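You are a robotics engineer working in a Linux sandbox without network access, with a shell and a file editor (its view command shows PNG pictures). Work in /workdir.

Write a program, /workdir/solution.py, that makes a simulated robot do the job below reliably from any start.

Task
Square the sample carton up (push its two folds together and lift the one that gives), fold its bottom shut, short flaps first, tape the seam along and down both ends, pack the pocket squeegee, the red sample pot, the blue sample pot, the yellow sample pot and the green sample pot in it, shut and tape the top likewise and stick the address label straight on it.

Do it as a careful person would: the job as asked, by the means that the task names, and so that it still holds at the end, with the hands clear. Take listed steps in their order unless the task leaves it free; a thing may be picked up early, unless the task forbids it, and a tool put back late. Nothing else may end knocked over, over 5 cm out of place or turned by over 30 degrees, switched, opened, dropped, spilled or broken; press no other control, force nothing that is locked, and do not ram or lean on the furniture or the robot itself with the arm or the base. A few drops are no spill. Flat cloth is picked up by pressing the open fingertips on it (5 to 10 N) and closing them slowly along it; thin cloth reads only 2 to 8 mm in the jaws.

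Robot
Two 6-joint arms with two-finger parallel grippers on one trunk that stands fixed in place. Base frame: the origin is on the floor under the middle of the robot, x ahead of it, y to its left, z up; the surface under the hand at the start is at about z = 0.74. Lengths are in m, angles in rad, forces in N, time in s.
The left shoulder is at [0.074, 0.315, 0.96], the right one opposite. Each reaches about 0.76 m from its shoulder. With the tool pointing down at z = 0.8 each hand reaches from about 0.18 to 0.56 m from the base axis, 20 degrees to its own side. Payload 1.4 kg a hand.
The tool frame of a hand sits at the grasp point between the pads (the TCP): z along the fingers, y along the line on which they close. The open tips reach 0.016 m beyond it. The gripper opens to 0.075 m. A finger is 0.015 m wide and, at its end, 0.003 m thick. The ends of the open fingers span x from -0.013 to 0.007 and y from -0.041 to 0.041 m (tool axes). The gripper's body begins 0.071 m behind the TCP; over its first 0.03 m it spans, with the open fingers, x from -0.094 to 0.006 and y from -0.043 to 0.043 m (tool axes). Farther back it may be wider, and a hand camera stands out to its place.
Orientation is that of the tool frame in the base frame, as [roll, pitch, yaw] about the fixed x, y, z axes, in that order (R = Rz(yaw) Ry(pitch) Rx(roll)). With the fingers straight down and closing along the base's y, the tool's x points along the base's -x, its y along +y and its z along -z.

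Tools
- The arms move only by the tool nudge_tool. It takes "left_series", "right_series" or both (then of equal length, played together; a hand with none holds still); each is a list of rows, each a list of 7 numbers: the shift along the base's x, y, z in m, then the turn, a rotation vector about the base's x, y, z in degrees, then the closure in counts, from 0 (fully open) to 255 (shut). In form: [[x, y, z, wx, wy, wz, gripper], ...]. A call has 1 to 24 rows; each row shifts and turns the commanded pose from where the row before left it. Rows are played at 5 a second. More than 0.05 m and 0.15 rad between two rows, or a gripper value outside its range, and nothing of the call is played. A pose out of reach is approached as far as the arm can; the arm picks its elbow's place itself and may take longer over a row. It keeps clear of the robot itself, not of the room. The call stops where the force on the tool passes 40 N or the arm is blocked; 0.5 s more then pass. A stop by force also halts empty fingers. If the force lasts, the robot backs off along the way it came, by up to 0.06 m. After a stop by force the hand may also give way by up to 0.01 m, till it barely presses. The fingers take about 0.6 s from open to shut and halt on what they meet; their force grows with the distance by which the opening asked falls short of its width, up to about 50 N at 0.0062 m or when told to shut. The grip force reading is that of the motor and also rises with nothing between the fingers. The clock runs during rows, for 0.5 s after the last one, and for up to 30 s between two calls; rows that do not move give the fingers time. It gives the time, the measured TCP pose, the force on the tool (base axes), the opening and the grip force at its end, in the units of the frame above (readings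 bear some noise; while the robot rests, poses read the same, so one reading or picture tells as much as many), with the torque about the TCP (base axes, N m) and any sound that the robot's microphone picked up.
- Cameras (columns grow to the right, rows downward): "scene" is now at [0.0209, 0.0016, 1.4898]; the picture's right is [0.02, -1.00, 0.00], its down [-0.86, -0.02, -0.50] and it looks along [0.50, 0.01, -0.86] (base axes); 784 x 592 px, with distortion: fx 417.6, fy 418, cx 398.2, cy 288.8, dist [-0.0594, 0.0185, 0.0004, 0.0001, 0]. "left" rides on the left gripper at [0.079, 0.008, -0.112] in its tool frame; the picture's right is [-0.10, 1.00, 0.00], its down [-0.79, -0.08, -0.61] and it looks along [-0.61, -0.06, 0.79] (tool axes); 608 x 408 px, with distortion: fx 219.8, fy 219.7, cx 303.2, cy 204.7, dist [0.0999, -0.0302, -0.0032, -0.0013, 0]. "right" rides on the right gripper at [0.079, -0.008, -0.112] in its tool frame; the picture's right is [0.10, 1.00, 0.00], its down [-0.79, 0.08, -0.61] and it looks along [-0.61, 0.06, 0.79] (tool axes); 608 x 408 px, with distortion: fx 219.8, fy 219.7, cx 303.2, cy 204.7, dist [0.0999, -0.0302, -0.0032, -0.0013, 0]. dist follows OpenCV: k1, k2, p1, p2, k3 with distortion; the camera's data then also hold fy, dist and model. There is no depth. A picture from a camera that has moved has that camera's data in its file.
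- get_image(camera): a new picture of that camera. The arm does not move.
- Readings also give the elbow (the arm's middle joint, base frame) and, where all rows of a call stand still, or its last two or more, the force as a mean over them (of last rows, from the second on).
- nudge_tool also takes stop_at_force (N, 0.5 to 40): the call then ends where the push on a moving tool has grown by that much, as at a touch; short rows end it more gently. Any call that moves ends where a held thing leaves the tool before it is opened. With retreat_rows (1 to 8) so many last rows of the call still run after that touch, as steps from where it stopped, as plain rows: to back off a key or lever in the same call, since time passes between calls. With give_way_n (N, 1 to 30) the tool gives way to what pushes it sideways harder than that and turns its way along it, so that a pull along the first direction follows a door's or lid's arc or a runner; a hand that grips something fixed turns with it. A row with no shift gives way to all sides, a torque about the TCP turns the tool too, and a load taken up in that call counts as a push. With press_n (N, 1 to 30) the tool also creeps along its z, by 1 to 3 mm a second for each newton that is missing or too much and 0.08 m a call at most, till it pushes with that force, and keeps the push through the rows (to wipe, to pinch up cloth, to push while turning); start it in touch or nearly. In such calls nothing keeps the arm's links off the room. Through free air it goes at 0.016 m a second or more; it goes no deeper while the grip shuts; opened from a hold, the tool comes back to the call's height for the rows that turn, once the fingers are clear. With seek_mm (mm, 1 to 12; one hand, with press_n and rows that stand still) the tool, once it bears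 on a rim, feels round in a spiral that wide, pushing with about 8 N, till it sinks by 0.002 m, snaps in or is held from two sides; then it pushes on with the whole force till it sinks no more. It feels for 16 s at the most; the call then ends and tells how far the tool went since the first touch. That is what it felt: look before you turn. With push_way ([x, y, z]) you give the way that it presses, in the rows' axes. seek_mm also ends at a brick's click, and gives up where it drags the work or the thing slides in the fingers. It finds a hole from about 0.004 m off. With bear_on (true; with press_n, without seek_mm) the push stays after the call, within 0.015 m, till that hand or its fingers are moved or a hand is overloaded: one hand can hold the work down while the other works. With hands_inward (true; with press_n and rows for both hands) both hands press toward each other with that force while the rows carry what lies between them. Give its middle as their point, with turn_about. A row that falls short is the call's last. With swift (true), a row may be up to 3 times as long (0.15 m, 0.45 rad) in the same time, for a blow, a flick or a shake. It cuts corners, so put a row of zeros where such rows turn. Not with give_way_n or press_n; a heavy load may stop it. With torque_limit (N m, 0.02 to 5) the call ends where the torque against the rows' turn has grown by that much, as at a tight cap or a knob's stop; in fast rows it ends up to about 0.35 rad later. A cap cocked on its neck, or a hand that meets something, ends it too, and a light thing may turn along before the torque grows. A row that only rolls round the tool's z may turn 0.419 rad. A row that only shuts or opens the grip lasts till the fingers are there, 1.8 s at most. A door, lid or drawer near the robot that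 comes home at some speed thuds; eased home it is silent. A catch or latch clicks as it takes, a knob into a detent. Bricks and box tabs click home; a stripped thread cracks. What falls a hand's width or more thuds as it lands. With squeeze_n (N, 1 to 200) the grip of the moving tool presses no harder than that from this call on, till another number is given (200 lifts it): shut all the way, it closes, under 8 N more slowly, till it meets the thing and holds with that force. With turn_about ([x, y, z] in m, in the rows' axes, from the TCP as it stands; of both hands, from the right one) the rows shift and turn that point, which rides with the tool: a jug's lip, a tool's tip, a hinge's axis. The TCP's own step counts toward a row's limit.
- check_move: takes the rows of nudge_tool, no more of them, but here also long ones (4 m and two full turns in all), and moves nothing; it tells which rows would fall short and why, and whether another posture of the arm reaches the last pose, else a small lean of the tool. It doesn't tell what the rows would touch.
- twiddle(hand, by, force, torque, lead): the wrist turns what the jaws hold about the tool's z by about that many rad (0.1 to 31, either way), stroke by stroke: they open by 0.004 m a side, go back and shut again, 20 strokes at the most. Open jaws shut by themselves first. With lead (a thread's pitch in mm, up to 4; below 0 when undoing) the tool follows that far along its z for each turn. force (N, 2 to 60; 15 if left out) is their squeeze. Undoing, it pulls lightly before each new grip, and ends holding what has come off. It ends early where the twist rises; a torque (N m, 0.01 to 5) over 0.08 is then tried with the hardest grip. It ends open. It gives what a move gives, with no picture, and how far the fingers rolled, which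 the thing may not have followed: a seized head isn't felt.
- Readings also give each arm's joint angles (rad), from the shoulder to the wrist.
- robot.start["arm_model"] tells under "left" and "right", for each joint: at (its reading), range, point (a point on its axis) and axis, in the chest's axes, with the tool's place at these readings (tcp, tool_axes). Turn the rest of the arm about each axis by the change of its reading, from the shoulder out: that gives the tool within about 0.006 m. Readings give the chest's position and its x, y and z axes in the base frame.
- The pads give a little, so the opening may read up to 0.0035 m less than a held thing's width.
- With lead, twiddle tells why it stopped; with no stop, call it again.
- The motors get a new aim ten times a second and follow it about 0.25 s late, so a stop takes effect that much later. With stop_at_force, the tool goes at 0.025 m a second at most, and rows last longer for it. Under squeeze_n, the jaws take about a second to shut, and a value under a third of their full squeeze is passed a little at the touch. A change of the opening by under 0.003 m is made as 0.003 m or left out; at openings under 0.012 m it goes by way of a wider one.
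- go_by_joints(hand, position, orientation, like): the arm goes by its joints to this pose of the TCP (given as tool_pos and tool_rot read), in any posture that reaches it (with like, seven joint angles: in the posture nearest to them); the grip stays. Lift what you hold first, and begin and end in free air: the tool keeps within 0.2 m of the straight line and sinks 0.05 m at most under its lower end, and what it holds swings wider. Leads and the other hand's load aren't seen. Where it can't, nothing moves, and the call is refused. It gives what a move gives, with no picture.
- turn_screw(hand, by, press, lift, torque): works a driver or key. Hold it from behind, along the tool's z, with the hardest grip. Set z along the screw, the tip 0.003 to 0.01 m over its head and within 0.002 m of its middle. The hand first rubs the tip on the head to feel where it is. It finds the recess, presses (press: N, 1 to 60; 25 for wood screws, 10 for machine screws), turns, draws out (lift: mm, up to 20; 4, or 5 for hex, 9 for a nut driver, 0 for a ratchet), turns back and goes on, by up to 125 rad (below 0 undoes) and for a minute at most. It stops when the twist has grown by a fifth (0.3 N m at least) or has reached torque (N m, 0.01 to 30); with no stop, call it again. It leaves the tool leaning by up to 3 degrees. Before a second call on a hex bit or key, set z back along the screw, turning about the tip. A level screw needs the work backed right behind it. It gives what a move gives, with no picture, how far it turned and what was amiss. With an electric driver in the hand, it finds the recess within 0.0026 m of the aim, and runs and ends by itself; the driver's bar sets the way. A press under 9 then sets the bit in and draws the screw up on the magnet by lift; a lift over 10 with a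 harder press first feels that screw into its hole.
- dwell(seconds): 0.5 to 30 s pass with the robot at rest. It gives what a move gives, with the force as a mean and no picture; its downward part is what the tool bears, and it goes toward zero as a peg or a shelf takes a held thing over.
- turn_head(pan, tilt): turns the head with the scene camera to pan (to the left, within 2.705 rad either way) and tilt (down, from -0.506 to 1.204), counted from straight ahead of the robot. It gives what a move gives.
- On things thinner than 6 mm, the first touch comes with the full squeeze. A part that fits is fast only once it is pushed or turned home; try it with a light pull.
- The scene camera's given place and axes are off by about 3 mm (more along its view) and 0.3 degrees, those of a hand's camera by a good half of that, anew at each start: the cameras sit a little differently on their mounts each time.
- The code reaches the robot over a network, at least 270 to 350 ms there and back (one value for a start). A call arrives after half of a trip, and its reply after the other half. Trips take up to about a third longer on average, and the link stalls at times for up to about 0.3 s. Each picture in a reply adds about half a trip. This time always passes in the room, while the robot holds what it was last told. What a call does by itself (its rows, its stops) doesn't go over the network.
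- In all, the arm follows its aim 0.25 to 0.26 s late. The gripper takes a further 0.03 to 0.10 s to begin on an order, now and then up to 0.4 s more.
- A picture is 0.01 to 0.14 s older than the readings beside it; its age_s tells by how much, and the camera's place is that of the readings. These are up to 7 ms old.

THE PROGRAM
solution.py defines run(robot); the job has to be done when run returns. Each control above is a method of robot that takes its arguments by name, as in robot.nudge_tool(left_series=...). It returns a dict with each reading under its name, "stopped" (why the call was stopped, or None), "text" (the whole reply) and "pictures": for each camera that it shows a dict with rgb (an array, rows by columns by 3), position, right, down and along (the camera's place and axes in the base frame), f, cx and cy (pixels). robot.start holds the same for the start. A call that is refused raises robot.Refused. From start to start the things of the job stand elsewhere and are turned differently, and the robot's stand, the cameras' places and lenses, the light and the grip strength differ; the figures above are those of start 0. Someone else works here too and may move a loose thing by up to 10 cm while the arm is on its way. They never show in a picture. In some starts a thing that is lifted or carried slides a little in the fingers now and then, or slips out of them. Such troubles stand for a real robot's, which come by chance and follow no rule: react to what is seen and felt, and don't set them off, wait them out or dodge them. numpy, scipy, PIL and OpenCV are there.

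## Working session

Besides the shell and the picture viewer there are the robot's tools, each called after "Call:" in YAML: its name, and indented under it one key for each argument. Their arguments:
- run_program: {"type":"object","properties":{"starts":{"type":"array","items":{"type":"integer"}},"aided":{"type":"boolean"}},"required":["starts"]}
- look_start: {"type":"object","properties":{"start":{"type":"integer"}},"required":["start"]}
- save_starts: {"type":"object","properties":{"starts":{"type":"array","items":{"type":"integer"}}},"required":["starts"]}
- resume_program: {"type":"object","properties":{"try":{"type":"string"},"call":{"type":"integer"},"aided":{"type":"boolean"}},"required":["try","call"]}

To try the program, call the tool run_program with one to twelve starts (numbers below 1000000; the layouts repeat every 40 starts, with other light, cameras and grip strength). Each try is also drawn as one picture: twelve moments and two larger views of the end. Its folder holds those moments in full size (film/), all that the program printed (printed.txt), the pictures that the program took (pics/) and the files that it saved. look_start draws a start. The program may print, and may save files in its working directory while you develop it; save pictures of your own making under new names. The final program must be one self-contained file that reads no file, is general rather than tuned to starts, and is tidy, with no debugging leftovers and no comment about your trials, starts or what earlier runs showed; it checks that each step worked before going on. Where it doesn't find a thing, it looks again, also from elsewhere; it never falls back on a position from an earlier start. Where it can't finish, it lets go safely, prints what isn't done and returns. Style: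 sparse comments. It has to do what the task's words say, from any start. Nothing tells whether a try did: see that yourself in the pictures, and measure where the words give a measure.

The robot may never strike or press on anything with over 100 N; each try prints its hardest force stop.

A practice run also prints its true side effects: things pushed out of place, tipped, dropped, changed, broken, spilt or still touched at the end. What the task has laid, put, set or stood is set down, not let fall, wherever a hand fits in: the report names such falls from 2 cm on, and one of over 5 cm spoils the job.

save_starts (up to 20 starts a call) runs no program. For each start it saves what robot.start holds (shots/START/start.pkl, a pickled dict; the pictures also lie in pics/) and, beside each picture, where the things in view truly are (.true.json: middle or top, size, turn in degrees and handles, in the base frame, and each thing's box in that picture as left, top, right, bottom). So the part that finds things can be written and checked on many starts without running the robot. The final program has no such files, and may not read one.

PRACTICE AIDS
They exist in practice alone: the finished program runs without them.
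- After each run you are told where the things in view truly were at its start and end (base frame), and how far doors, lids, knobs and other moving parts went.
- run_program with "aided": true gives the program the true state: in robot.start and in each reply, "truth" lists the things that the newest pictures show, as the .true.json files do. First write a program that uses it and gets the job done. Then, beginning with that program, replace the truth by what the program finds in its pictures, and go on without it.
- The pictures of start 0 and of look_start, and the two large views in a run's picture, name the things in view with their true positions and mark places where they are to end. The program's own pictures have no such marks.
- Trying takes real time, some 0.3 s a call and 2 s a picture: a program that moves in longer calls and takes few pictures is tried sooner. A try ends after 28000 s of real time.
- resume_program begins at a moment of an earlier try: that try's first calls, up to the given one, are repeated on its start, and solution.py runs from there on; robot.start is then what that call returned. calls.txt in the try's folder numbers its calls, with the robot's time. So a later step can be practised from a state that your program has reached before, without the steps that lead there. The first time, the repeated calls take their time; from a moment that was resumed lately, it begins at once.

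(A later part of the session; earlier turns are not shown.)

```bash
cd /workdir/dev && cat room.py poses.py
```

```text
def beads(a, b, radius, count):
    return np.c_[np.linspace(a, b, count), np.full(count, radius)]


def finger_beads():
    z = np.linspace(0.0145, -0.068, 9)
    thick = np.interp(z, (-0.05, -0.012, 0.016), (0.022, 0.006, 0.003))
    back = np.interp(z, (-0.068, -0.038, -0.009, 0.016), (-0.075, -0.056, -0.033, -0.013))
    return np.concatenate([beads((0.007 - t / 2, t / 2, z), (x + t / 2, t / 2, z), t / 2, 4) for z, t, x in zip(z, thick, back)])


FINGER = finger_beads()
PALM = np.concatenate([beads((-0.009, y, -0.086), (-0.079, y, -0.086), 0.016, 4) for y in (-0.028, 0, 0.028)] + [
    beads((-0.044, 0, -0.115), (-0.044, 0, -0.166), 0.032, 3), beads((-0.01, 0, -0.135), (0.07, 0, -0.122), 0.007, 6), [(0.083, 0, -0.117, 0.019)]])
FOREARM = np.c_[np.linspace((0, 0, 0.01), (0.225, 0, 0.06), 8), (0.066, 0.07, 0.07, 0.068, 0.062, 0.054, 0.046, 0.04)]
NOTHING = np.zeros((0, 4))
TIP = vec(-0.003, 0, 0.016)


def carried(balls, p, R):
    return np.c_[p + balls[:, :3] @ R.T, balls[:, 3]]


def arm_beads(h, pose, width=0.0, load=NOTHING):
    """Balls (x, y, z, radius) that cover the load and the fingers, and those that cover the rest of the arm."""
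    finger = FINGER + vec(0, width / 2, 0, 0)
    q = ik(h, *pose[:2])[0]
    _, _, P, axes = chain(h, q)
    wrist = P[4] + np.outer((0, 0.5, 0, 0), P[3] - P[4]) + np.outer((0, 0, 0.037, 0.075), SIDE[h] * axes[4])
    links = np.r_[np.c_[np.r_[wrist, P[1] + np.outer((0.55, 0.75), P[2] - P[1])], np.full(6, 0.04)],
                  carried(FOREARM, P[2], _rz(-SIDE[h] * q[0]) @ _ry(q[1] + q[2] - PI / 2))]
    return carried(np.r_[load, finger, finger * vec(1, -1, 1, 1)], *pose[:2]), np.r_[carried(PALM, *pose[:2]), links]


class Blocks:
    """Boxes (middle, axes, half sizes, rounding about their z) to keep clear of."""

    def __init__(self, blocks):
        self.middle, self.R, self.half, self.rounding = map(np.array, zip(*blocks))

    def clearance(self, balls):
        d, r = abs((balls[:, :3] - self.middle[:, None]) @ self.R) - self.half[:, None], self.rounding[:, None]

        def outside(a, b):
            return np.hypot(np.maximum(a, 0), np.maximum(b, 0)) + np.minimum(np.maximum(a, b), 0)
        return (outside(outside(d[..., 0] + r, d[..., 1] + r) - r, d[..., 2]) - balls[:, 3]).min()


def between(a, b):
    return (cdist(a[:, :3], b[:, :3]) - a[:, None, 3] - b[None, :, 3]).min()


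def standing_at(x):
    return vec(x[0], x[1], TABLE), rot(Z, x[2])


class Room:
    """What stands where, and how the arms get about in between."""

    def __init__(self, body):
        self.body, self.things, self.known, self.edge = body, {}, {}, 0.0
        self.held, self.unknown_below = dict.fromkeys(SIDE, NOTHING), TABLE + 0.09
        self.fixed = [(vec(0.02, 0, 0.77), np.eye(3), vec(0.148, 0.43, 0.102), 0.0), (vec(0, 0, 1.2), np.eye(3), vec(0.05, 0.05, 0.32), 0.05)]
        self.trunk = Blocks(self.fixed)

    def add_poster(self, ends):
        u = unit(vec(*ends[1] - ends[0], 0))
        R = frame(rot(u, 15) @ Z, u)
        self.fixed.append((vec(*ends.mean(0), TABLE) + R @ vec(0, -0.02, 0.14), R, vec(max(np.linalg.norm(ends[1] - ends[0]) / 2, 0.21), 0.02, 0.145), 0.0))

    def solids(self, skip=()):
        for name, (shape, x) in self.things.items():
            if self.known.get(name, (None,))[0] is not x:
                self.known[name] = x, shape.blocks(x)
        return [block for name in self.things if name not in skip for block in self.known[name][1]]

    def blocks(self, skip=()):
        return self.fixed + self.solids(skip)

    def judge(self, h, skip=(), width=0.0, load=NOTHING, more=(), apart=False):
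        """A function that tells how much room, in m, a pose leaves; 0.1 rad to a joint's limit counts as 0.01 m."""
        blocks = Blocks(self.blocks(skip) + list(more))
        other = OTHER[h]
        beside = np.concatenate(arm_beads(other, self.body.pose(other), self.body.width(other), self.held[other]))

        def room(pose):
            tips, arm = arm_beads(h, pose, width, load)
            balls = np.r_[tips, arm]
            return min(0.1 * self.body.margin(h, pose), blocks.clearance(balls), (arm[:, 2] - arm[:, 3]).min() - TABLE,
                       between(balls, beside) if apart else 1.0)
        return room

    def spare(self, stations, widths=(0.0, 0.0), loads=(NOTHING, NOTHING)):
        """The least room that the left and the right hand have, beside the carton, at these stations."""
        blocks, least = Blocks(self.blocks(['carton'])), 1.0
        for station in stations:
            arms = []
            for h, pose in station.items():
                tips, arm = arm_beads(h, pose, widths[h == 'right'], loads[h == 'right'])
                arms.append(np.r_[tips, arm])
                least = min(least, 0.1 * self.body.margin(h, pose), blocks.clearance(arms[-1]), (arm[:, 2] - arm[:, 3]).min() - TABLE)
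                if len(pose) > 2 and self.trunk.clearance(arm) < 0.02 + 0.004 * np.linalg.norm(pose[2][:3]):
                    least = min(least, self.trunk.clearance(arm_beads(h, self.body.command(h, pose))[1]) + 0.008)
            if len(arms) == 2:
                least = min(least, between(*arms) + 0.004)
        return least

    def route(self, h, goal):
        """Poses through free air to the goal, straight in the joints or by a detour."""
        cal, width = self.body.cal[h], max(self.body.width(h), self.body.opening(h))
        room = self.judge(h, width=width, load=self.held[h], apart=True, more=[(vec(0.6, 0, self.unknown_below - 0.1), np.eye(3), vec(1, 1, 0.1), 0.0)])
        ends = self.body.aim(h), goal
        q0, q1 = (np.clip(cal.joints(*pose[:2])[0], Q_MIN + 0.07, Q_MAX - 0.07) for pose in ends)
        tight = [room(pose) for pose in ends]
        rng, detours = np.random.default_rng(0), []
        for _ in range(150):
            shares = np.sort(rng.uniform(0, 1, rng.integers(1, 3))).round(rng.integers(0, 2))
            raised = vec(0, -0.25, -0.1, 0.1, 0, 0) + vec(0.25, 0.2, 0.25, 0.35, 0.25, 0.2) * rng.normal(size=(len(shares), 6))
            detours.append([q0, *np.clip(q0 + shares[:, None] * (q1 - q0) + raised * rng.uniform(0.3, 1.5), Q_MIN + vec(0.25, 0.25, 0.6, 0.25, 0.25, 0.25), Q_MAX - 0.25), q1])
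        best = -1.0, None
        for way in [[q0, q1]] + sorted(detours, key=lambda w: np.linalg.norm(np.diff(w, axis=0), axis=1).sum()):
            stations = np.concatenate([np.linspace(a, b, int(abs(b - a).max() / 0.085) + 2)[1:] for a, b in zip(way, way[1:])])
            worst = 1.0
            for q in rng.permutation(stations):
                need = min(0.015, *(t + 0.02 * np.linalg.norm(q - e) for t, e in zip(tight, (q0, q1))))
                worst = min(worst, room(cal.true(*chain(h, q)[:2])) - need)
                if worst < best[0]:
                    break
            if worst > best[0]:
                best = worst, stations
            if worst > -0.003:
                break
        return [cal.true(*chain(h, q)[:2]) for q in best[1][:-1]] + [goal], best[0]

    def travel(self, **goals):
        """Takes the hands through free air, together if their ways stay apart."""
        self.body.relax(*goals)
        for h in self.body.astray & set(goals):
            self.body.anchor(h)
        ways = {h: self.route(h, goal) for h, goal in goals.items()}
        if len(ways) == 2:
            n = max(len(way) for way, _ in ways.values())
            even = {h: way + way[-1:] * (n - len(way)) for h, (way, _) in ways.items()}
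            gaps = [between(*(np.concatenate(arm_beads(h, even[h][k], self.body.width(h), self.held[h])) for h in SIDE)) for k in range(n)]
            if min(gaps) > min(0.03, gaps[0] - 0.003, gaps[-1] - 0.003) and min(spare for _, spare in ways.values()) > -0.01:
                return self.body.move(**even, step=0.049, turn=0.148)
            for h in sorted(ways, key=lambda h: -ways[h][1]):
                self.travel(**{h: goals[h]})
        else:
            self.body.move(**{h: way for h, (way, _) in ways.items()}, step=0.049, turn=0.148)


def climb(worth, start, scale, rounds=150, enough=np.inf):
    """The numbers near start that are worth the most."""
    rng, best = np.random.default_rng(0), vec(*start)
    most = worth(best)
    for size in np.geomspace(1.0, 0.06, rounds):
        if most > enough:
            break
        trial = best + size * vec(*scale) * rng.normal(size=len(best)) * (rng.random(len(best)) < 0.75)
        value = worth(trial)
        if value > most:
            best, most = trial, value
    return best


def eased(room, pose, pivot, shift=0.0, enough=0.012):
    """The pose, turned about a point of the tool and shifted sideways as little as gives it enough room."""
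    point = pose[0] + pose[1] @ pivot

    def bent(d):
        R = expm(0.15 * d[:3]) @ pose[1]
        return point + shift * vec(d[3], d[4], 0) - R @ pivot, R
    return bent(climb(lambda d: min(room(bent(d)), enough) - 0.0006 * np.linalg.norm(d), np.zeros(5), np.ones(5), 130, enough - 1e-4))


def way_up(room, pose, height, pivot=TIP, step=0.028):
    """Poses that lead up from this one, bent as far as the reach and the things around ask."""
    way, count = [pose[:2]], int(np.ceil(height / step))
    for k in range(count):
        way.append(eased(room, shifted(way[-1], height / count * Z), pivot, 0.005, min(0.014, room(pose) + 0.003 * (k + 1))))
    return way


FORWARD = {0: 0.126, 90: 0.0785, 180: 0.0528}
ROLLER, ROLLER_RADIUS = vec(0.139, -0.049, 0), 0.012
WALL, PAD_EDGE = HALF_L + 0.002 + ROLLER_RADIUS, vec(0.007, 0, 0.016)
HUB, GUN_HEIGHT = vec(0.036, 0.009, 0), 0.029
GRIP_AT, GRIP = vec(-0.055, -0.017, -0.006), rot(Y, -15) @ DOWN @ rot(Z, 180)
GUN_BEADS = np.r_[beads((-0.143, -0.017, 0), (-0.03, -0.017, 0), 0.016, 7), [(0.128, -0.04, 0, 0.027), (0.09, -0.02, 0, 0.027)],
                  np.c_[HUB + ring_edges(0.03)[:, 0], np.full(8, 0.029)]]
RIM = Shape([((s * 0.083, 0, 0.006), (0.003, 0.125, 0.006)) for s in (-1, 1)] + [((0, s * 0.123, 0.006), (0.085, 0.003, 0.006)) for s in (-1, 1)])
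FULL_TRAY = Shape([((0, 0, -0.1), (0.086, 0.126, 0.112))])
BERTH = Shape([((0, 0.026, 0.037), (0.062, 0.061, 0.039)), ((0, 0, 0.075), (0.044, 0.063, 0.006))])
WELL = Shape([((s * 0.1245, 0, 0.09), (0.02, 0.115, 0.09)) for s in (-1, 1)] + [((0, s * 0.0945, 0.09), (0.145, 0.02, 0.09)) for s in (-1, 1)])
POT_BEADS = np.c_[np.concatenate([ring_edges(0.024).reshape(-1, 3)[::3] + z * Z for z in (0.007, 0.043)]), np.full(32, 0.003)]
SQUEEGEE_BEADS = np.concatenate([beads((-0.042, y, z), (0.042, y, z), 0.003, 7) for y in (-0.024, 0, 0.024) for z in (0.007, 0.023)])


def held_by(pose, balls):
    """Balls in the axes of a tool."""
    return np.c_[(balls[:, :3] - pose[0]) @ pose[1], balls[:, 3]]


def outline(roll, x):
    """Balls spread over the carton's walls and flaps."""
    grid = np.array([(a, b, 0) for a in np.linspace(-1, 1, 6) for b in (-1, 1)])
    points = np.concatenate([middle + grid * half @ R.T for middle, R, half, _ in Carton(roll).blocks(x)])
    return np.c_[points, np.full(len(points), 0.003)]


def axes_of(x, height=0.0):
    """The carton's middle at a height over the table, its long axis (to the right) and its short one (away)."""
    o, C = standing_at(x)
    return o + height * Z, C[:, 0], C[:, 1]


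def leaning(toward, deg, camera):
    """Tool axes for fingers that point down while the hand leans toward a level direction."""
    a = np.radians(deg)
    return frame(-unit(toward) * np.sin(a) - Z * np.cos(a), camera)


def touch(point, R, force=(0, 0, 0), tip=TIP):
    return pressing((point - R @ tip, R), force, point)


def homeward(h, point):
    return vec(0.06 - point[0], 0.3 * SIDE[h] - point[1], 0)


def dragging(h, x, before, force=0.0, height=0.0):
    """A closed hand on the flat carton, leaning sideways, where the fingertips grip best."""
    point, last = (o - 0.1 * SIDE[h] * u for o, u, _ in (axes_of(y, 0.012 + height) for y in (x, before)))
    home, ahead = homeward(h, point), (point - last) / (np.linalg.norm(point - last) + 0.002)
    R = leaning(home, np.interp(np.linalg.norm(home), (0.25, 0.65), (15, 48)), SIDE[h] * cross(home, Z))
    return touch(point, R, force * (0.3 * ahead - Z))


def tube(x, along, across, height):
    """A point given from the middle of the wall on which the carton lies."""
    o, u, w = axes_of(x, height)
    return o + (along - 0.075 * np.cos(np.radians(x[3]))) * u + across * w


def backstop(x, lean, height=-0.003, gap=0.0, force=0.0):
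    """The closed left hand on the table against the left fold."""
    _, u, w = axes_of(x)
    return touch(tube(x, -0.107 - gap, -0.015, height), leaning(-u, lean, -w), force * (0.3 * u - 0.45 * Z))


def scooping(x, along, height, slope):
    """The open right hand's lower fingertip at the flat carton's right fold."""
    _, u, w = axes_of(x)
    R = leaning(u, 90 - slope, -w)
    return touch(tube(x, along, -0.032, height), R, tip=TIP - np.sign(R[2, 1]) * 0.0405 * Y)


def squeezing(x, length, force=0.0):
    """The lifted right fold between the open fingers, at that distance from the left fold."""
    fold = vec(-0.105, 0) + length * rot(Z, 20)[:2, 0]
    point = tube(x, fold[0], 0, fold[1])
    return pressing(scooping(x, *fold - 0.087 * rot(Z, 35)[:2, 0], 35), force * unit(tube(x, -0.105, -0.015, 0) - point), point)


def shearing(x, angle, force=0.0, gap=0.0):
    """Upright closed fingers that push the right fold toward the left one, with the walls at that angle."""
    _, u, w = axes_of(x)
    a = np.radians(angle)
    fold = tube(x, 0.105 + 0.152 * np.cos(a), -0.025, 0.004 + 0.152 * np.sin(a))
    inward = unit(tube(x, -0.105, -0.025, 0) - fold)
    point = fold - gap * inward
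    return pressing((point + 0.009 * u - min(0.016, fold[2] - TABLE - 0.02) * Z, frame(-Z, -w)), force * inward, point)


def on_tube(x, angle, down=0.0, over=0.0, height=0.0):
    """The closed right hand on the upper wall, pushing down the side walls, which stand at that angle, and across them."""
    _, u, w = axes_of(x)
    up = rot(w, -angle) @ u
    return touch(tube(x, 0.065, -0.01, 0.005 + height) + 0.152 * up, leaning(u, 38, -w), over * cross(up, w) - down * up)


def clamp(x, height, stance, force=0.0, gap=0.0, weight=0.0):
    """Both closed hands on the middles of the end walls. The stance is a pitch and a turn, for both or for each."""
    c, u, w = axes_of(x, height)
    return {h: touch(c - SIDE[h] * (HALF_L + gap) * u, rot(Z, turn) @ rot(u, pitch) @ leaning(-SIDE[h] * u, 42, -w),
                     force * SIDE[h] * u + weight / 2 * Z)
            for h, (pitch, turn) in zip(SIDE, np.broadcast_to(stance, (2, 2)))}


def on_short_flap(h, rim, angle, moment=0.0):
    c, u, w = rim
    n, a = -SIDE[h] * u, np.radians(angle)
    out, lever = n * np.cos(a) + Z * np.sin(a), np.interp(angle, (80, 135), (0.06, 0.042))
    point = c + HALF_L * n + lever * (Z * np.cos(a) - n * np.sin(a)) + 0.003 * out - 0.032 * w
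    return touch(point, leaning(n, np.interp(angle, (0, 90, 135), (35, 28, 16)), -w), -moment / lever * out)


def inside_short_flap(h, rim, angle, moment=0.0):
    c, u, w = rim
    n, a = -SIDE[h] * u, np.radians(angle)
    out = n * np.cos(a) + Z * np.sin(a)
    point = c + HALF_L * n + 0.055 * (Z * np.cos(a) - n * np.sin(a)) - 0.006 * out - 0.01 * w
    return touch(point, rot(u, 15) @ leaning(n, np.interp(angle, (-55, 0), (25, 0)), -w), moment / 0.055 * out)


def on_flap_root(rim, share=0.0, away=0.0, height=0.0):
    """The right hand on the folded short flap at its end, near the crease, where the flap gives least."""
    c, u, w = rim
    lean = unit(u - 0.6 * w)
    return touch(c + 0.091 * u - 0.028 * w + (height - 0.0064 * share) * Z, leaning(lean, 40, cross(lean, Z)), away * w - 16 * share * Z)


def astride_near_flap(rim, share=0.0, away=0.0, height=0.0):
    """The right hand's jaws on the upright near flap, just above its crease."""
    c, u, w = rim
    return touch(c + 0.075 * u - (HALF_W - 0.001) * w + (0.014 + height) * Z, leaning(u, 6, -u), away * w - 6 * share * Z)


def on_long_flap(rim, side, along, angle, moment, R, pull=0.0):
    """A fingertip on the far (1) or the near (-1) long flap. R makes the tool's axes from the way out of the flap."""
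    c, u, w = rim
    n, a = side * w, np.radians(angle)
    out, up = n * np.cos(a) + Z * np.sin(a), Z * np.cos(a) - n * np.sin(a)
    point = c + 0.004 * Z + along * u + HALF_W * n + 0.058 * up + 0.003 * out
    return touch(point, R(out), -moment / 0.058 * (out + 0.3 * np.cos(a) * up) - pull * n, vec(-0.003, 0, 0.017))


def on_near_flap(rim, angle, moment=0.0):
    return on_long_flap(rim, -1, 0.03, angle, moment, lambda out: leaning(-rim[2], np.interp(angle, (30, 88), (20, 30)), -rim[1]))


def on_far_flap(rim, angle, moment=0.0):
    """The left hand rolls with the flap, so that the side of its fingertip, which grips best, stays on it."""
    z = leaning(rot(Z, -np.interp(angle, (20, 70), (38, 12))) @ -rim[1], np.interp(angle, (0, 20, 45, 70), (73, 67, 54, 44)), X)[:, 2]
    return on_long_flap(rim, 1, 0.06, angle, moment, lambda out: frame(z, cross(out, z)))


def holding_far_flap(rim, angle, moment=0.0, pull=0.0):
    """The left hand turned so that the near flap can pass it."""
    R = leaning(rot(Z, -np.interp(angle, (45, 88), (28, 16))) @ -rim[1], np.interp(angle, (45, 88), (55, 47)), -rim[2])
    return on_long_flap(rim, 1, 0.0, angle, moment, lambda out: R, pull)


def on_seam(top, force=0.0, height=0.0):
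    """The open left hand with a finger on each long flap."""
    c, u, _ = top
    return touch(c - 0.04 * u + height * Z, leaning(-u, 45, -u), -force * Z, PAD_EDGE)


def on_corner(top, force=0.0, height=0.0):
    c, u, w = top
    return touch(c - 0.07 * u + 0.054 * w + height * Z, leaning(w - u, 58, rot(Z, 187) @ u), -force * Z, vec(0.004, 0, 0.016))


def rolling(top, along, height, lean, force=(0, 0, 0)):
    """The gun nose down with its roller there, to lay tape from the right end to the left."""
    c, u, w = top
    point, G = c + along * u + height * Z, rot(w, -lean) @ np.column_stack([-Z, u, -w])
    return pressing((point + G @ (GRIP_AT - ROLLER), G @ GRIP), force, point)


def roller_of(pose):
    return pose[0] + pose[1] @ GRIP.T @ (ROLLER - GRIP_AT)


def on_handle(x, turn=0.0, grip=GRIP):
    o, G = standing_at(x)
    return o + G @ GRIP_AT + GUN_HEIGHT * Z, rot(Z, turn) @ G @ grip


def pinching(point, along, dip, turn):
    """The right hand on the near end of a label that runs that way."""
    across = cross(Z, along)
    return touch(point, rot(across, dip) @ rot(Z, turn) @ frame(along, across))


def laying(middle, along, height, turn):
    """The hand with the label, whose far end lies in its place."""
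    return pinching(middle + (0.057 - np.sqrt(0.1 ** 2 - min(height, 0.064) ** 2)) * along + height * Z, along, 25, turn)


def on_label(h, middle, u, along, force=0.0, height=0.0):
    n = -SIDE[h] * u
    return touch(middle + along * n + height * Z, leaning(n, 45, n), -force * Z, PAD_EDGE)
```

```bash
cd /workdir/dev && sed -n 1,370p job.py
```

```text
SHAPES = {'tray': RIM, 'feeder': BERTH, 'gun': GUN, 'squeegee': SQUEEGEE, **dict.fromkeys(POTS, POT)}
TAPING = vec(0.43, -0.1, -53)
PANS = -0.1, 0.15, -0.35


class Bench:
    """Finds the things and gets the hands and the carton to where a step needs them."""

    def __init__(self, robot):
        self.body = Body(robot)
        self.room = Room(self.body)
        self.things = self.room.things
        self.pan = self.view = self.seen = self.gun_home = None
        self.in_hand = self.upright = self.label_turn = self.grip_for_label = None
        self.packed, self.backdrops, self.loose, self.flap_blocked = [], {}, {}, False
        self.rng = np.random.default_rng(0)

    @property
    def carton(self):
        return self.things['carton'][1]

    @property
    def roll(self):
        return self.things['carton'][0].roll

    def expect(self, spot=None, roll=None, walls=None, short=None, long=None):
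        x = self.carton.copy()
        for part, value in ((np.s_[:3], spot), (3, walls), ([5, 7], short), ([4, 6], long)):
            if value is not None:
                x[part] = value
        self.things['carton'] = Carton(self.roll if roll is None else roll), x

    def rim(self, x):
        return axes_of(x, MIDDLE[self.roll] + 0.047)

    def top(self, x):
        return axes_of(x, MIDDLE[self.roll] + 0.053)

    def look(self, pan=PANS[0]):
        if self.pan != pan:
            self.body.call('turn_head', pan=pan, tilt=1.0)
            self.pan = pan
        self.view = self.body.look()
        return self.view

    def park(self, *hands):
        goals = {h: PARK[h] for h in hands or SIDE if np.linalg.norm(self.body.aim(h)[0] - PARK[h][0]) > 0.02}
        if goals:
            self.room.travel(**goals)

    def views(self, h):
        """Pictures of one side of the table, from the head and then from that side's hand."""
        self.park(h)
        for pan in (0.4, 0.1, 0.7):
            yield self.look(pan * SIDE[h])
        for turn in (0, -30, 30):
            R = rot(Z, turn * SIDE[h] + 15 * (h == 'left') - 15)
            self.room.travel(**{h: (vec(0.06, 0.3 * SIDE[h], 1.0) + 0.27 * R[:, 0], R @ rot(Y, -5) @ DOWN)})
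            yield self.body.look(h)

    def spot(self, view, name):
        pots = [self.things[colour][1] for colour in POTS if colour in self.things]
        if name in POTS:
            return find_pot(view, name, self.on_carton)
        if name == 'squeegee':
            return find_squeegee(view, pots, self.on_carton)
        if name == 'tray':
            return find_tray(view, self.things['squeegee'][1], pots) if 'squeegee' in self.things else None
        return {'feeder': find_label, 'gun': find_gun}[name](view)

    def on_carton(self, point):
        return bool((abs((point - self.carton[:2]) @ rot(Z, self.carton[2])[:2, :2]) < (HALF_L, HALF_W)).all())

    def search(self, h, *names, also=()):
        missing = [*names, *also]
        for view in self.views(h):
            for name in list(missing):
                x = self.spot(view, name)
                if x is not None:
                    self.things[name] = SHAPES[name], x
                    missing.remove(name)
            if not set(missing) & set(names):
                return
        raise Trouble('not found: ' + ', '.join(name for name in names if name in missing))

    def calibrate(self):
        """Learns how the arms and cameras truly stand. Gives a new picture, if the carton lay still meanwhile."""
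        body = self.body
        self.park()
        views = [self.look(pan) for pan in (0.4, -0.55, -0.1)]
        view, (flat, share) = max(((view, find_flat(view)) for view in views[::-1]), key=lambda seen: min(seen[1][1], 0.8))
        if share < 0.5:
            raise Trouble('the flat carton was not found')
        survey, good = Survey(body, view, flat), dict.fromkeys(SIDE, 0)
        for other in views:
            if other is not view:
                survey.add(other)
        for h in SIDE:
            for pose in survey_poses(h, flat, self.room.judge(h, width=0.075), self.rng):
                self.room.travel(**{h: pose})
                good[h] += survey.add(body.look(h))
            self.park(h)
        flat = survey.finish()
        self.things['carton'] = Carton(0), flat_carton(flat)
        view = self.look()
        return view if min(good.values()) > 2 and np.abs((find_flat(view)[0] - flat) * vec(1, 1, 0.15)).max() < 0.004 else None

    def take_stock(self):
        view = self.calibrate() or self.calibrate() or self.calibrate()
        if view is None:
            raise Trouble('the hands could not be checked against the carton')
        self.room.edge = find_table_edge(view)
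        self.backdrops = {pan: backdrop(view if pan == PANS[0] else self.look(pan), self.carton) for pan in PANS}
        poster = next((ends for ends in map(find_poster, self.backdrops.values()) if ends is not None), None)
        if poster is not None:
            self.room.add_poster(poster)
        self.search('left', *POTS, 'squeegee', 'tray')
        self.search('right', 'feeder', 'gun')
        self.gun_home, self.room.unknown_below = self.things['gun'][1], TABLE
        self.park()
        self.see_carton()

    def locate(self, pan, walls=0.0, short=0.0, long=0.0, former=None):
        """The carton in a new picture and how well it fits. Its angles are free by so much; it may lie as it formerly did."""
        view, (shape, x) = self.look(pan), self.things['carton']
        if x[3] < 3 and not walls:
            flat, share = find_flat(view)
            return shape, flat_carton(flat), share + 0.06
        view.backdrop = self.backdrops[pan]
        others, angles = self.room.solids(['carton']), vec(walls, long, short, long, short)

        def likely(shape, guess):
            rough = fit(view, shape, guess, (0.12, 0.12, 35, walls, 0, 0, 0, 0), others, 7200)[0]
            return shape, *fit(view, shape, rough, (0.012, 0.012, 5, *angles), others)
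        states = [x]
        if walls and not shape.roll:
            states += [np.r_[x[:3], angle, x[4:]] for angle in (10, 35, 60, 88) if abs(angle - x[3]) > 12]
        for flap in np.flatnonzero(angles[1:]) + 4:
            states += [np.where(np.arange(8) == flap, angle, y) for y in states for angle in (5, 50) if abs(angle - x[flap]) > 22]
        fits = [(shape, *fit(view, shape, x, (0.025, 0.025, 10, *angles), others, 2400 if any(angles) else 1200))]
        fits += [likely(shape, y) for y in states] + ([likely(*former)] if former else [])
        trust = [(1.03 if y is fits[0][1] else 1) * (1.08 if abs(y - x)[3:].max() < 22 else 1) for _, y, _ in fits]
        shape, x, share = fits[np.argmax(np.multiply(trust, [explained(view, s, y, others) for s, y, _ in fits]))]
        if walls and x[3] > 45 and not shape.roll:
            x = fit(view, MOUTH, x, (0, 0, 0, *angles), others, 200)[0]
        return shape, x, share

    def see_carton(self, **free):
        sightings = []
        for pan in PANS:
            sightings.append((*self.locate(pan, **free), pan, self.view))
            if sightings[-1][2] > 0.6:
                break
        shape, x, share, *seen = max(sightings, key=lambda sighting: sighting[2])
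        if share < 0.48:
            raise Trouble('the carton is not as it should be')
        self.things['carton'], self.seen = (shape, x), seen
        return x

    def in_place(self):
        pan, before = self.seen
        view = self.look(pan)
        view.backdrop = before.backdrop
        return still_there(before, view, *self.things['carton']) > 0.45

    def ways_up(self, station, height, skip=()):
        return {h: way_up(self.room.judge(h, skip, self.body.opening(h), self.room.held[h]), pose, height) for h, pose in station.items()}

    def descend(self, ways):
        self.body.move(**{h: way[-2::-1] for h, way in ways.items()}, step=0.025)
        self.body.settle(*ways)

    def rise(self, height, *hands, skip=()):
        self.body.relax(*hands)
        self.body.move(**{h: way[1:] for h, way in self.ways_up({h: self.body.aim(h) for h in hands}, height, skip).items()}, step=0.03)

    def begin(self, station, height, need=None, usual=None, **openings):
        """Brings the hands down to their first station at the carton, which is first put where the step has room."""
        for _ in range(4):
            if need:
                self.arrange(need, usual)
            poses = station(self.carton)
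            self.body.jaws(rows=1, **{h: openings.get(h, 0) for h in poses})
            ways = self.ways_up(poses, height)
            self.room.travel(**{h: way[-1] for h, way in ways.items()})
            if self.in_place():
                self.descend(ways)
                return self.carton
            self.park(*ways)
            self.see_carton()
        raise Trouble('the carton does not stay in its place')

    def finish(self, height, **free):
        self.rise(height, *SIDE)
        self.park()
        return self.see_carton(**free)

    def standing_room(self, roll, x, pressed=True):
        gap = Blocks(self.room.blocks(['carton']) + FULL_TRAY.blocks(self.things['tray'][1])).clearance(outline(roll, x))
        return min(gap, 3 * gap - 0.012, 0.5 * (x[0] - self.room.edge - (0.095 if roll % 180 and pressed else 0.05)))

    def clamp_room(self, roll, *spots, askew=False):
        """The room that both hands have on the carton at these spots, and their best stances."""
        best = dict.fromkeys(SIDE, (-1.0, (0, 0)))
        for turn, pitch, h in product((0, -8, 8, -16, 16) if askew else (0,), (30, 45, 15, 58, 0, -15, 70), SIDE):
            if best[h][0] < (0.004 if turn else 0.012):
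                room = self.room.spare([{h: clamp(x, MIDDLE[roll], (pitch, turn), 0, 0.018)[h]} for x in spots])
                best[h] = max(best[h], (room - 0.0003 * abs(turn), (pitch, turn)))
        rooms, stances = zip(*best.values())
        return min(rooms), stances

    def arrange(self, need, usual, pressed=True):
        """Puts the carton where a step has the room that it needs, near its usual spot."""
        upright = self.carton[3] > 45

        def worth(spot, clamped=upright):
            x = np.r_[spot, self.carton[3:]]
            room = min(self.standing_room(self.roll, x, pressed), 0.012)
            if room > -0.01:
                room = min(room, need(x), self.clamp_room(self.roll, x)[0] if clamped else 1.0)
            return room - 0.0007 * (((spot - usual) / vec(0.08, 0.08, 12)) ** 2).sum() - 0.1 * (room < -0.01)
        if worth(self.carton[:3], False) > 0.008:
            return
        best = best_spot(worth, usual)
        for slack in (0.004, 0.006, 0.009):
            near = (abs(self.carton[:3] - best) < (0.006, 0.006, 2.5)).all() or worth(self.carton[:3], False) > worth(best) - slack
            if near or upright and self.clamp_room(self.roll, self.carton, askew=True)[0] < -0.008:
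                return
            (self.carry if upright else self.slide)(best)

    def sliding_way(self, x, spot):
        """Spots that lead the flat carton past the things beside it."""
        def leg(a, b):
            return np.linspace(a, b, int(max(np.linalg.norm((b - a)[:2]) / 0.02, abs(b - a)[2] / 8)) + 2)

        def room(way):
            rooms = [min(0.02, self.standing_room(0, np.r_[y, self.carton[3:]])) for y in way]
            return min(rooms) + 0.2 * np.mean(rooms) - 0.0002 * len(way)
        halfways = (x + (spot - x) * shares for shares in product((0, 0.5, 1), repeat=3))
        return max((np.r_[leg(x, halfway), leg(halfway, spot)[1:]] for halfway in halfways), key=room)

    def slide(self, spot):
        body = self.body
        x = self.begin(lambda x: {h: dragging(h, x, x, 0, 0.015) for h in SIDE}, 0.08)[:3]
        body.move(**{h: [dragging(h, x, x, force) for force in (0, 6)] for h in SIDE}, step=0.008)
        off = {h: (body.pose(h)[0] - body.aim(h)[0]) * vec(1, 1, 0) for h in SIDE}
        way = [*self.sliding_way(x, spot), spot, spot]
        body.follow([{h: shifted(dragging(h, b, a, 6), off[h]) for h in SIDE} for a, b in zip(way, way[1:])], limit=5, yielding=SIDE, step=0.012)
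        body.let_up(*SIDE)
        self.expect(spot)
        self.finish(0.07)

    def take(self, stance, need=None, usual=None):
        height = MIDDLE[self.roll]

        def station(x):
            if self.room.spare([clamp(x, height, stance(x), 0, 0.015)]) < -0.012:
                raise Trouble('the hands have no room at the carton')
            return clamp(x, height, stance(x), 0, 0.02)
        x = self.begin(station, 0.08, need, usual)
        self.body.through([clamp(x, height, stance(x), force) for force in (0, self.clamp_force())], step=0.008, rest=2)
        return x, stance(x)

    def clamp_force(self):
        return 10 if self.packed else 6

    def convey(self, stations, **pace):
        """Moves the clamped carton a stretch at a time, as long as it keeps the hands apart."""
        body = self.body
        for k in range(0, len(stations), 2):
            body.through(stations[k:k + 2], **pace)
            felt, meant = (np.linalg.norm(where('left')[0] - where('right')[0]) for where in (body.pose, body.aim))
            if felt < meant - 0.02:
                raise Trouble('the carton slipped from the hands')

    def put(self, spot, roll, stance):
        height = MIDDLE[roll]
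        self.body.through([clamp(spot, height - 0.002, stance, self.clamp_force()), clamp(spot, height, stance),
                           clamp(spot, height, stance, 0, 0.022)], step=0.008)
        self.expect(spot, roll)
        self.finish(0.08, **self.loose)

    def carry(self, goal):
        """Carries the carton toward a spot, as far as the hands have room without a new hold."""
        def hold(*spots):
            return self.clamp_room(self.roll, *spots, askew=self.clamp_room(self.roll, self.carton)[0] < 0.003)
        x = self.carton[:3]
        enough = min(0.008, hold(x)[0], hold(goal)[0]) - 0.002
        spot = next((y for y in np.linspace(goal, x, 4)[:3] if hold(x, y)[0] > enough), (x + goal) / 2)
        x, stance = self.take(lambda x: hold(x, spot)[1])
        height, force, weight = MIDDLE[self.roll] + 0.018, self.clamp_force(), 0.6 * len(self.packed)
        self.convey([clamp(y, height, stance, force, weight=weight) for y in np.linspace(x[:3], spot, 6)], step=0.012, turn=0.05)
        self.put(spot, self.roll, stance)

    def roll_over(self):
        """Turns the carton a quarter turn forward between both hands."""
        roll, below, ahead, usual = self.roll, MIDDLE[self.roll], FORWARD[self.roll], vec(0.41, -0.06, -90)

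        def station(spot, share, force=0.0):
            a = np.radians(88 * share)
            height = below * np.cos(a) + ahead * np.sin(a) + np.interp(share, (0, 0.7, 1), (0.02, 0.016, 0.006))
            return clamp(x[:3] + min(1.0, 2 * share) * (spot - x[:3]), height, (first - 88 * share, 0), force)

        def taking_room(x, stance=(66, 0)):
            return self.room.spare([clamp(x, below, stance, 0, 0.015)])

        def worth(spot):
            load = held_by(clamp(x, below, (first, 0))['left'], outline(roll, x))
            room = min(self.room.spare([station(spot, share) for share in (0.25, 0.5, 0.75)], loads=(load, NOTHING)),
                       self.room.spare([clamp(spot, ahead, (first - 88, 0), 0, 0.015)]),
                       self.standing_room(roll + 90, np.r_[spot, x[3:]]), self.clamp_room(roll + 90, spot)[0])
            return min(room, 0.012) - 0.0007 * (((spot - usual) / vec(0.05, 0.05, 8)) ** 2).sum()
        self.loose = {}
        x, (first, _) = self.take(lambda x: max(((66, 0), (58, 0), (73, 0)), key=lambda s: min(0.01, taking_room(x, s))), taking_room, usual)
        spot = best_spot(worth, usual)
        self.loose = {'walls': 8 * (roll == 0), 'former': self.things['carton']}
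        self.expect(spot, roll + 90, short=0, long=0)
        self.convey([station(spot, share, 6) for share in np.linspace(0, 1, 14)], step=0.02, turn=0.08)
        self.put(spot, roll + 90, (first - 88, 0))
        if self.roll == roll:
            raise Trouble('the carton falls back')


def best_spot(worth, usual):
    best = vec(*usual)
    for enough, ys, turns in ((0.011, (-0.08, -0.03, 0.02, 0.07), (-14, 0, 14)), (0.003, (-0.12, 0.11, 0.15, 0.19), (-20, -7, 7, 20))):
        if worth(best) < enough:
            start = max((vec(x, y, turn) + usual for x in (-0.09, -0.045, 0, 0.045) for y in ys for turn in turns), key=worth)
            best = max(best, climb(worth, start, (0.025, 0.025, 8), 90, 0.011), key=worth)
    return best


def flat_carton(x):
    return vec(*x[:2] + 0.075 * _rz(x[2])[:2, 0], np.degrees(x[2]), 2, 0, 0, 0, 0)


class Folder(Bench):
    """Squares the carton, folds its flaps and tapes them."""

    def scoop_slope(self, x):
        """The room for the right hand at the flat carton's fold, and its best slope."""
        return max((min(most, self.room.spare([{'right': scooping(x, along, 0, slope)} for along in (0.268, 0.238)], (0, 0.075))), slope) for slope, most in ((36, 0.012), (45, 0.007)))

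    def squaring_room(self, x):
        square = np.r_[tube(x, 0, 0, 0)[:2], x[2], 90, x[4:]]
        return min(self.scoop_slope(x)[0], self.room.spare([{'right': squeezing(x, 0.37)}], (0, 0.075)),
                   self.room.spare([{'left': backstop(x, lean, 0, 0.01), 'right': shearing(x, a, 5, 0.01)} for lean, a in ((48, 15), (54, 120))]),
                   self.clamp_room(0, square)[0])

    def expect_walls(self, angle):
        self.expect((*tube(self.carton, 0.075 * np.cos(np.radians(angle)), 0, 0)[:2], self.carton[2]), walls=angle)

    def open_tube(self):
        """Lifts the right fold and pushes it toward the left one until the walls part."""
        body, spans = self.body, []

        def station(x, gap=0.008, along=0.27, height=0.018):
            return {'left': backstop(x, 30, height if gap else -0.003, gap), 'right': scooping(x, along, height, self.scoop_slope(x)[1])}
        x = self.begin(station, 0.08, self.squaring_room, (0.38, -0.12, -95), right=0.075)
        body.through([station(x, *under) for under in ((0.005, 0.266, -0.003), (0, 0.25, -0.003), (0, 0.236, 0.002), (0, 0.225, 0.03))], step=0.006)
        body.move(right=squeezing(x, 0.37), step=0.006)
        for force in (6, 11, 16, 20, 24, 27, 30):
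            body.move(left=backstop(x, 30, force=force), right=squeezing(x, 0.363 - 0.0003 * force, force), step=0.006, rest=2)
            spans.append(np.linalg.norm(body.pose('right')[0] - body.pose('left')[0]))
            if spans[0] - spans[-1] > 0.008:
                break
        body.wait(3)
        _, u, _ = axes_of(x)
```

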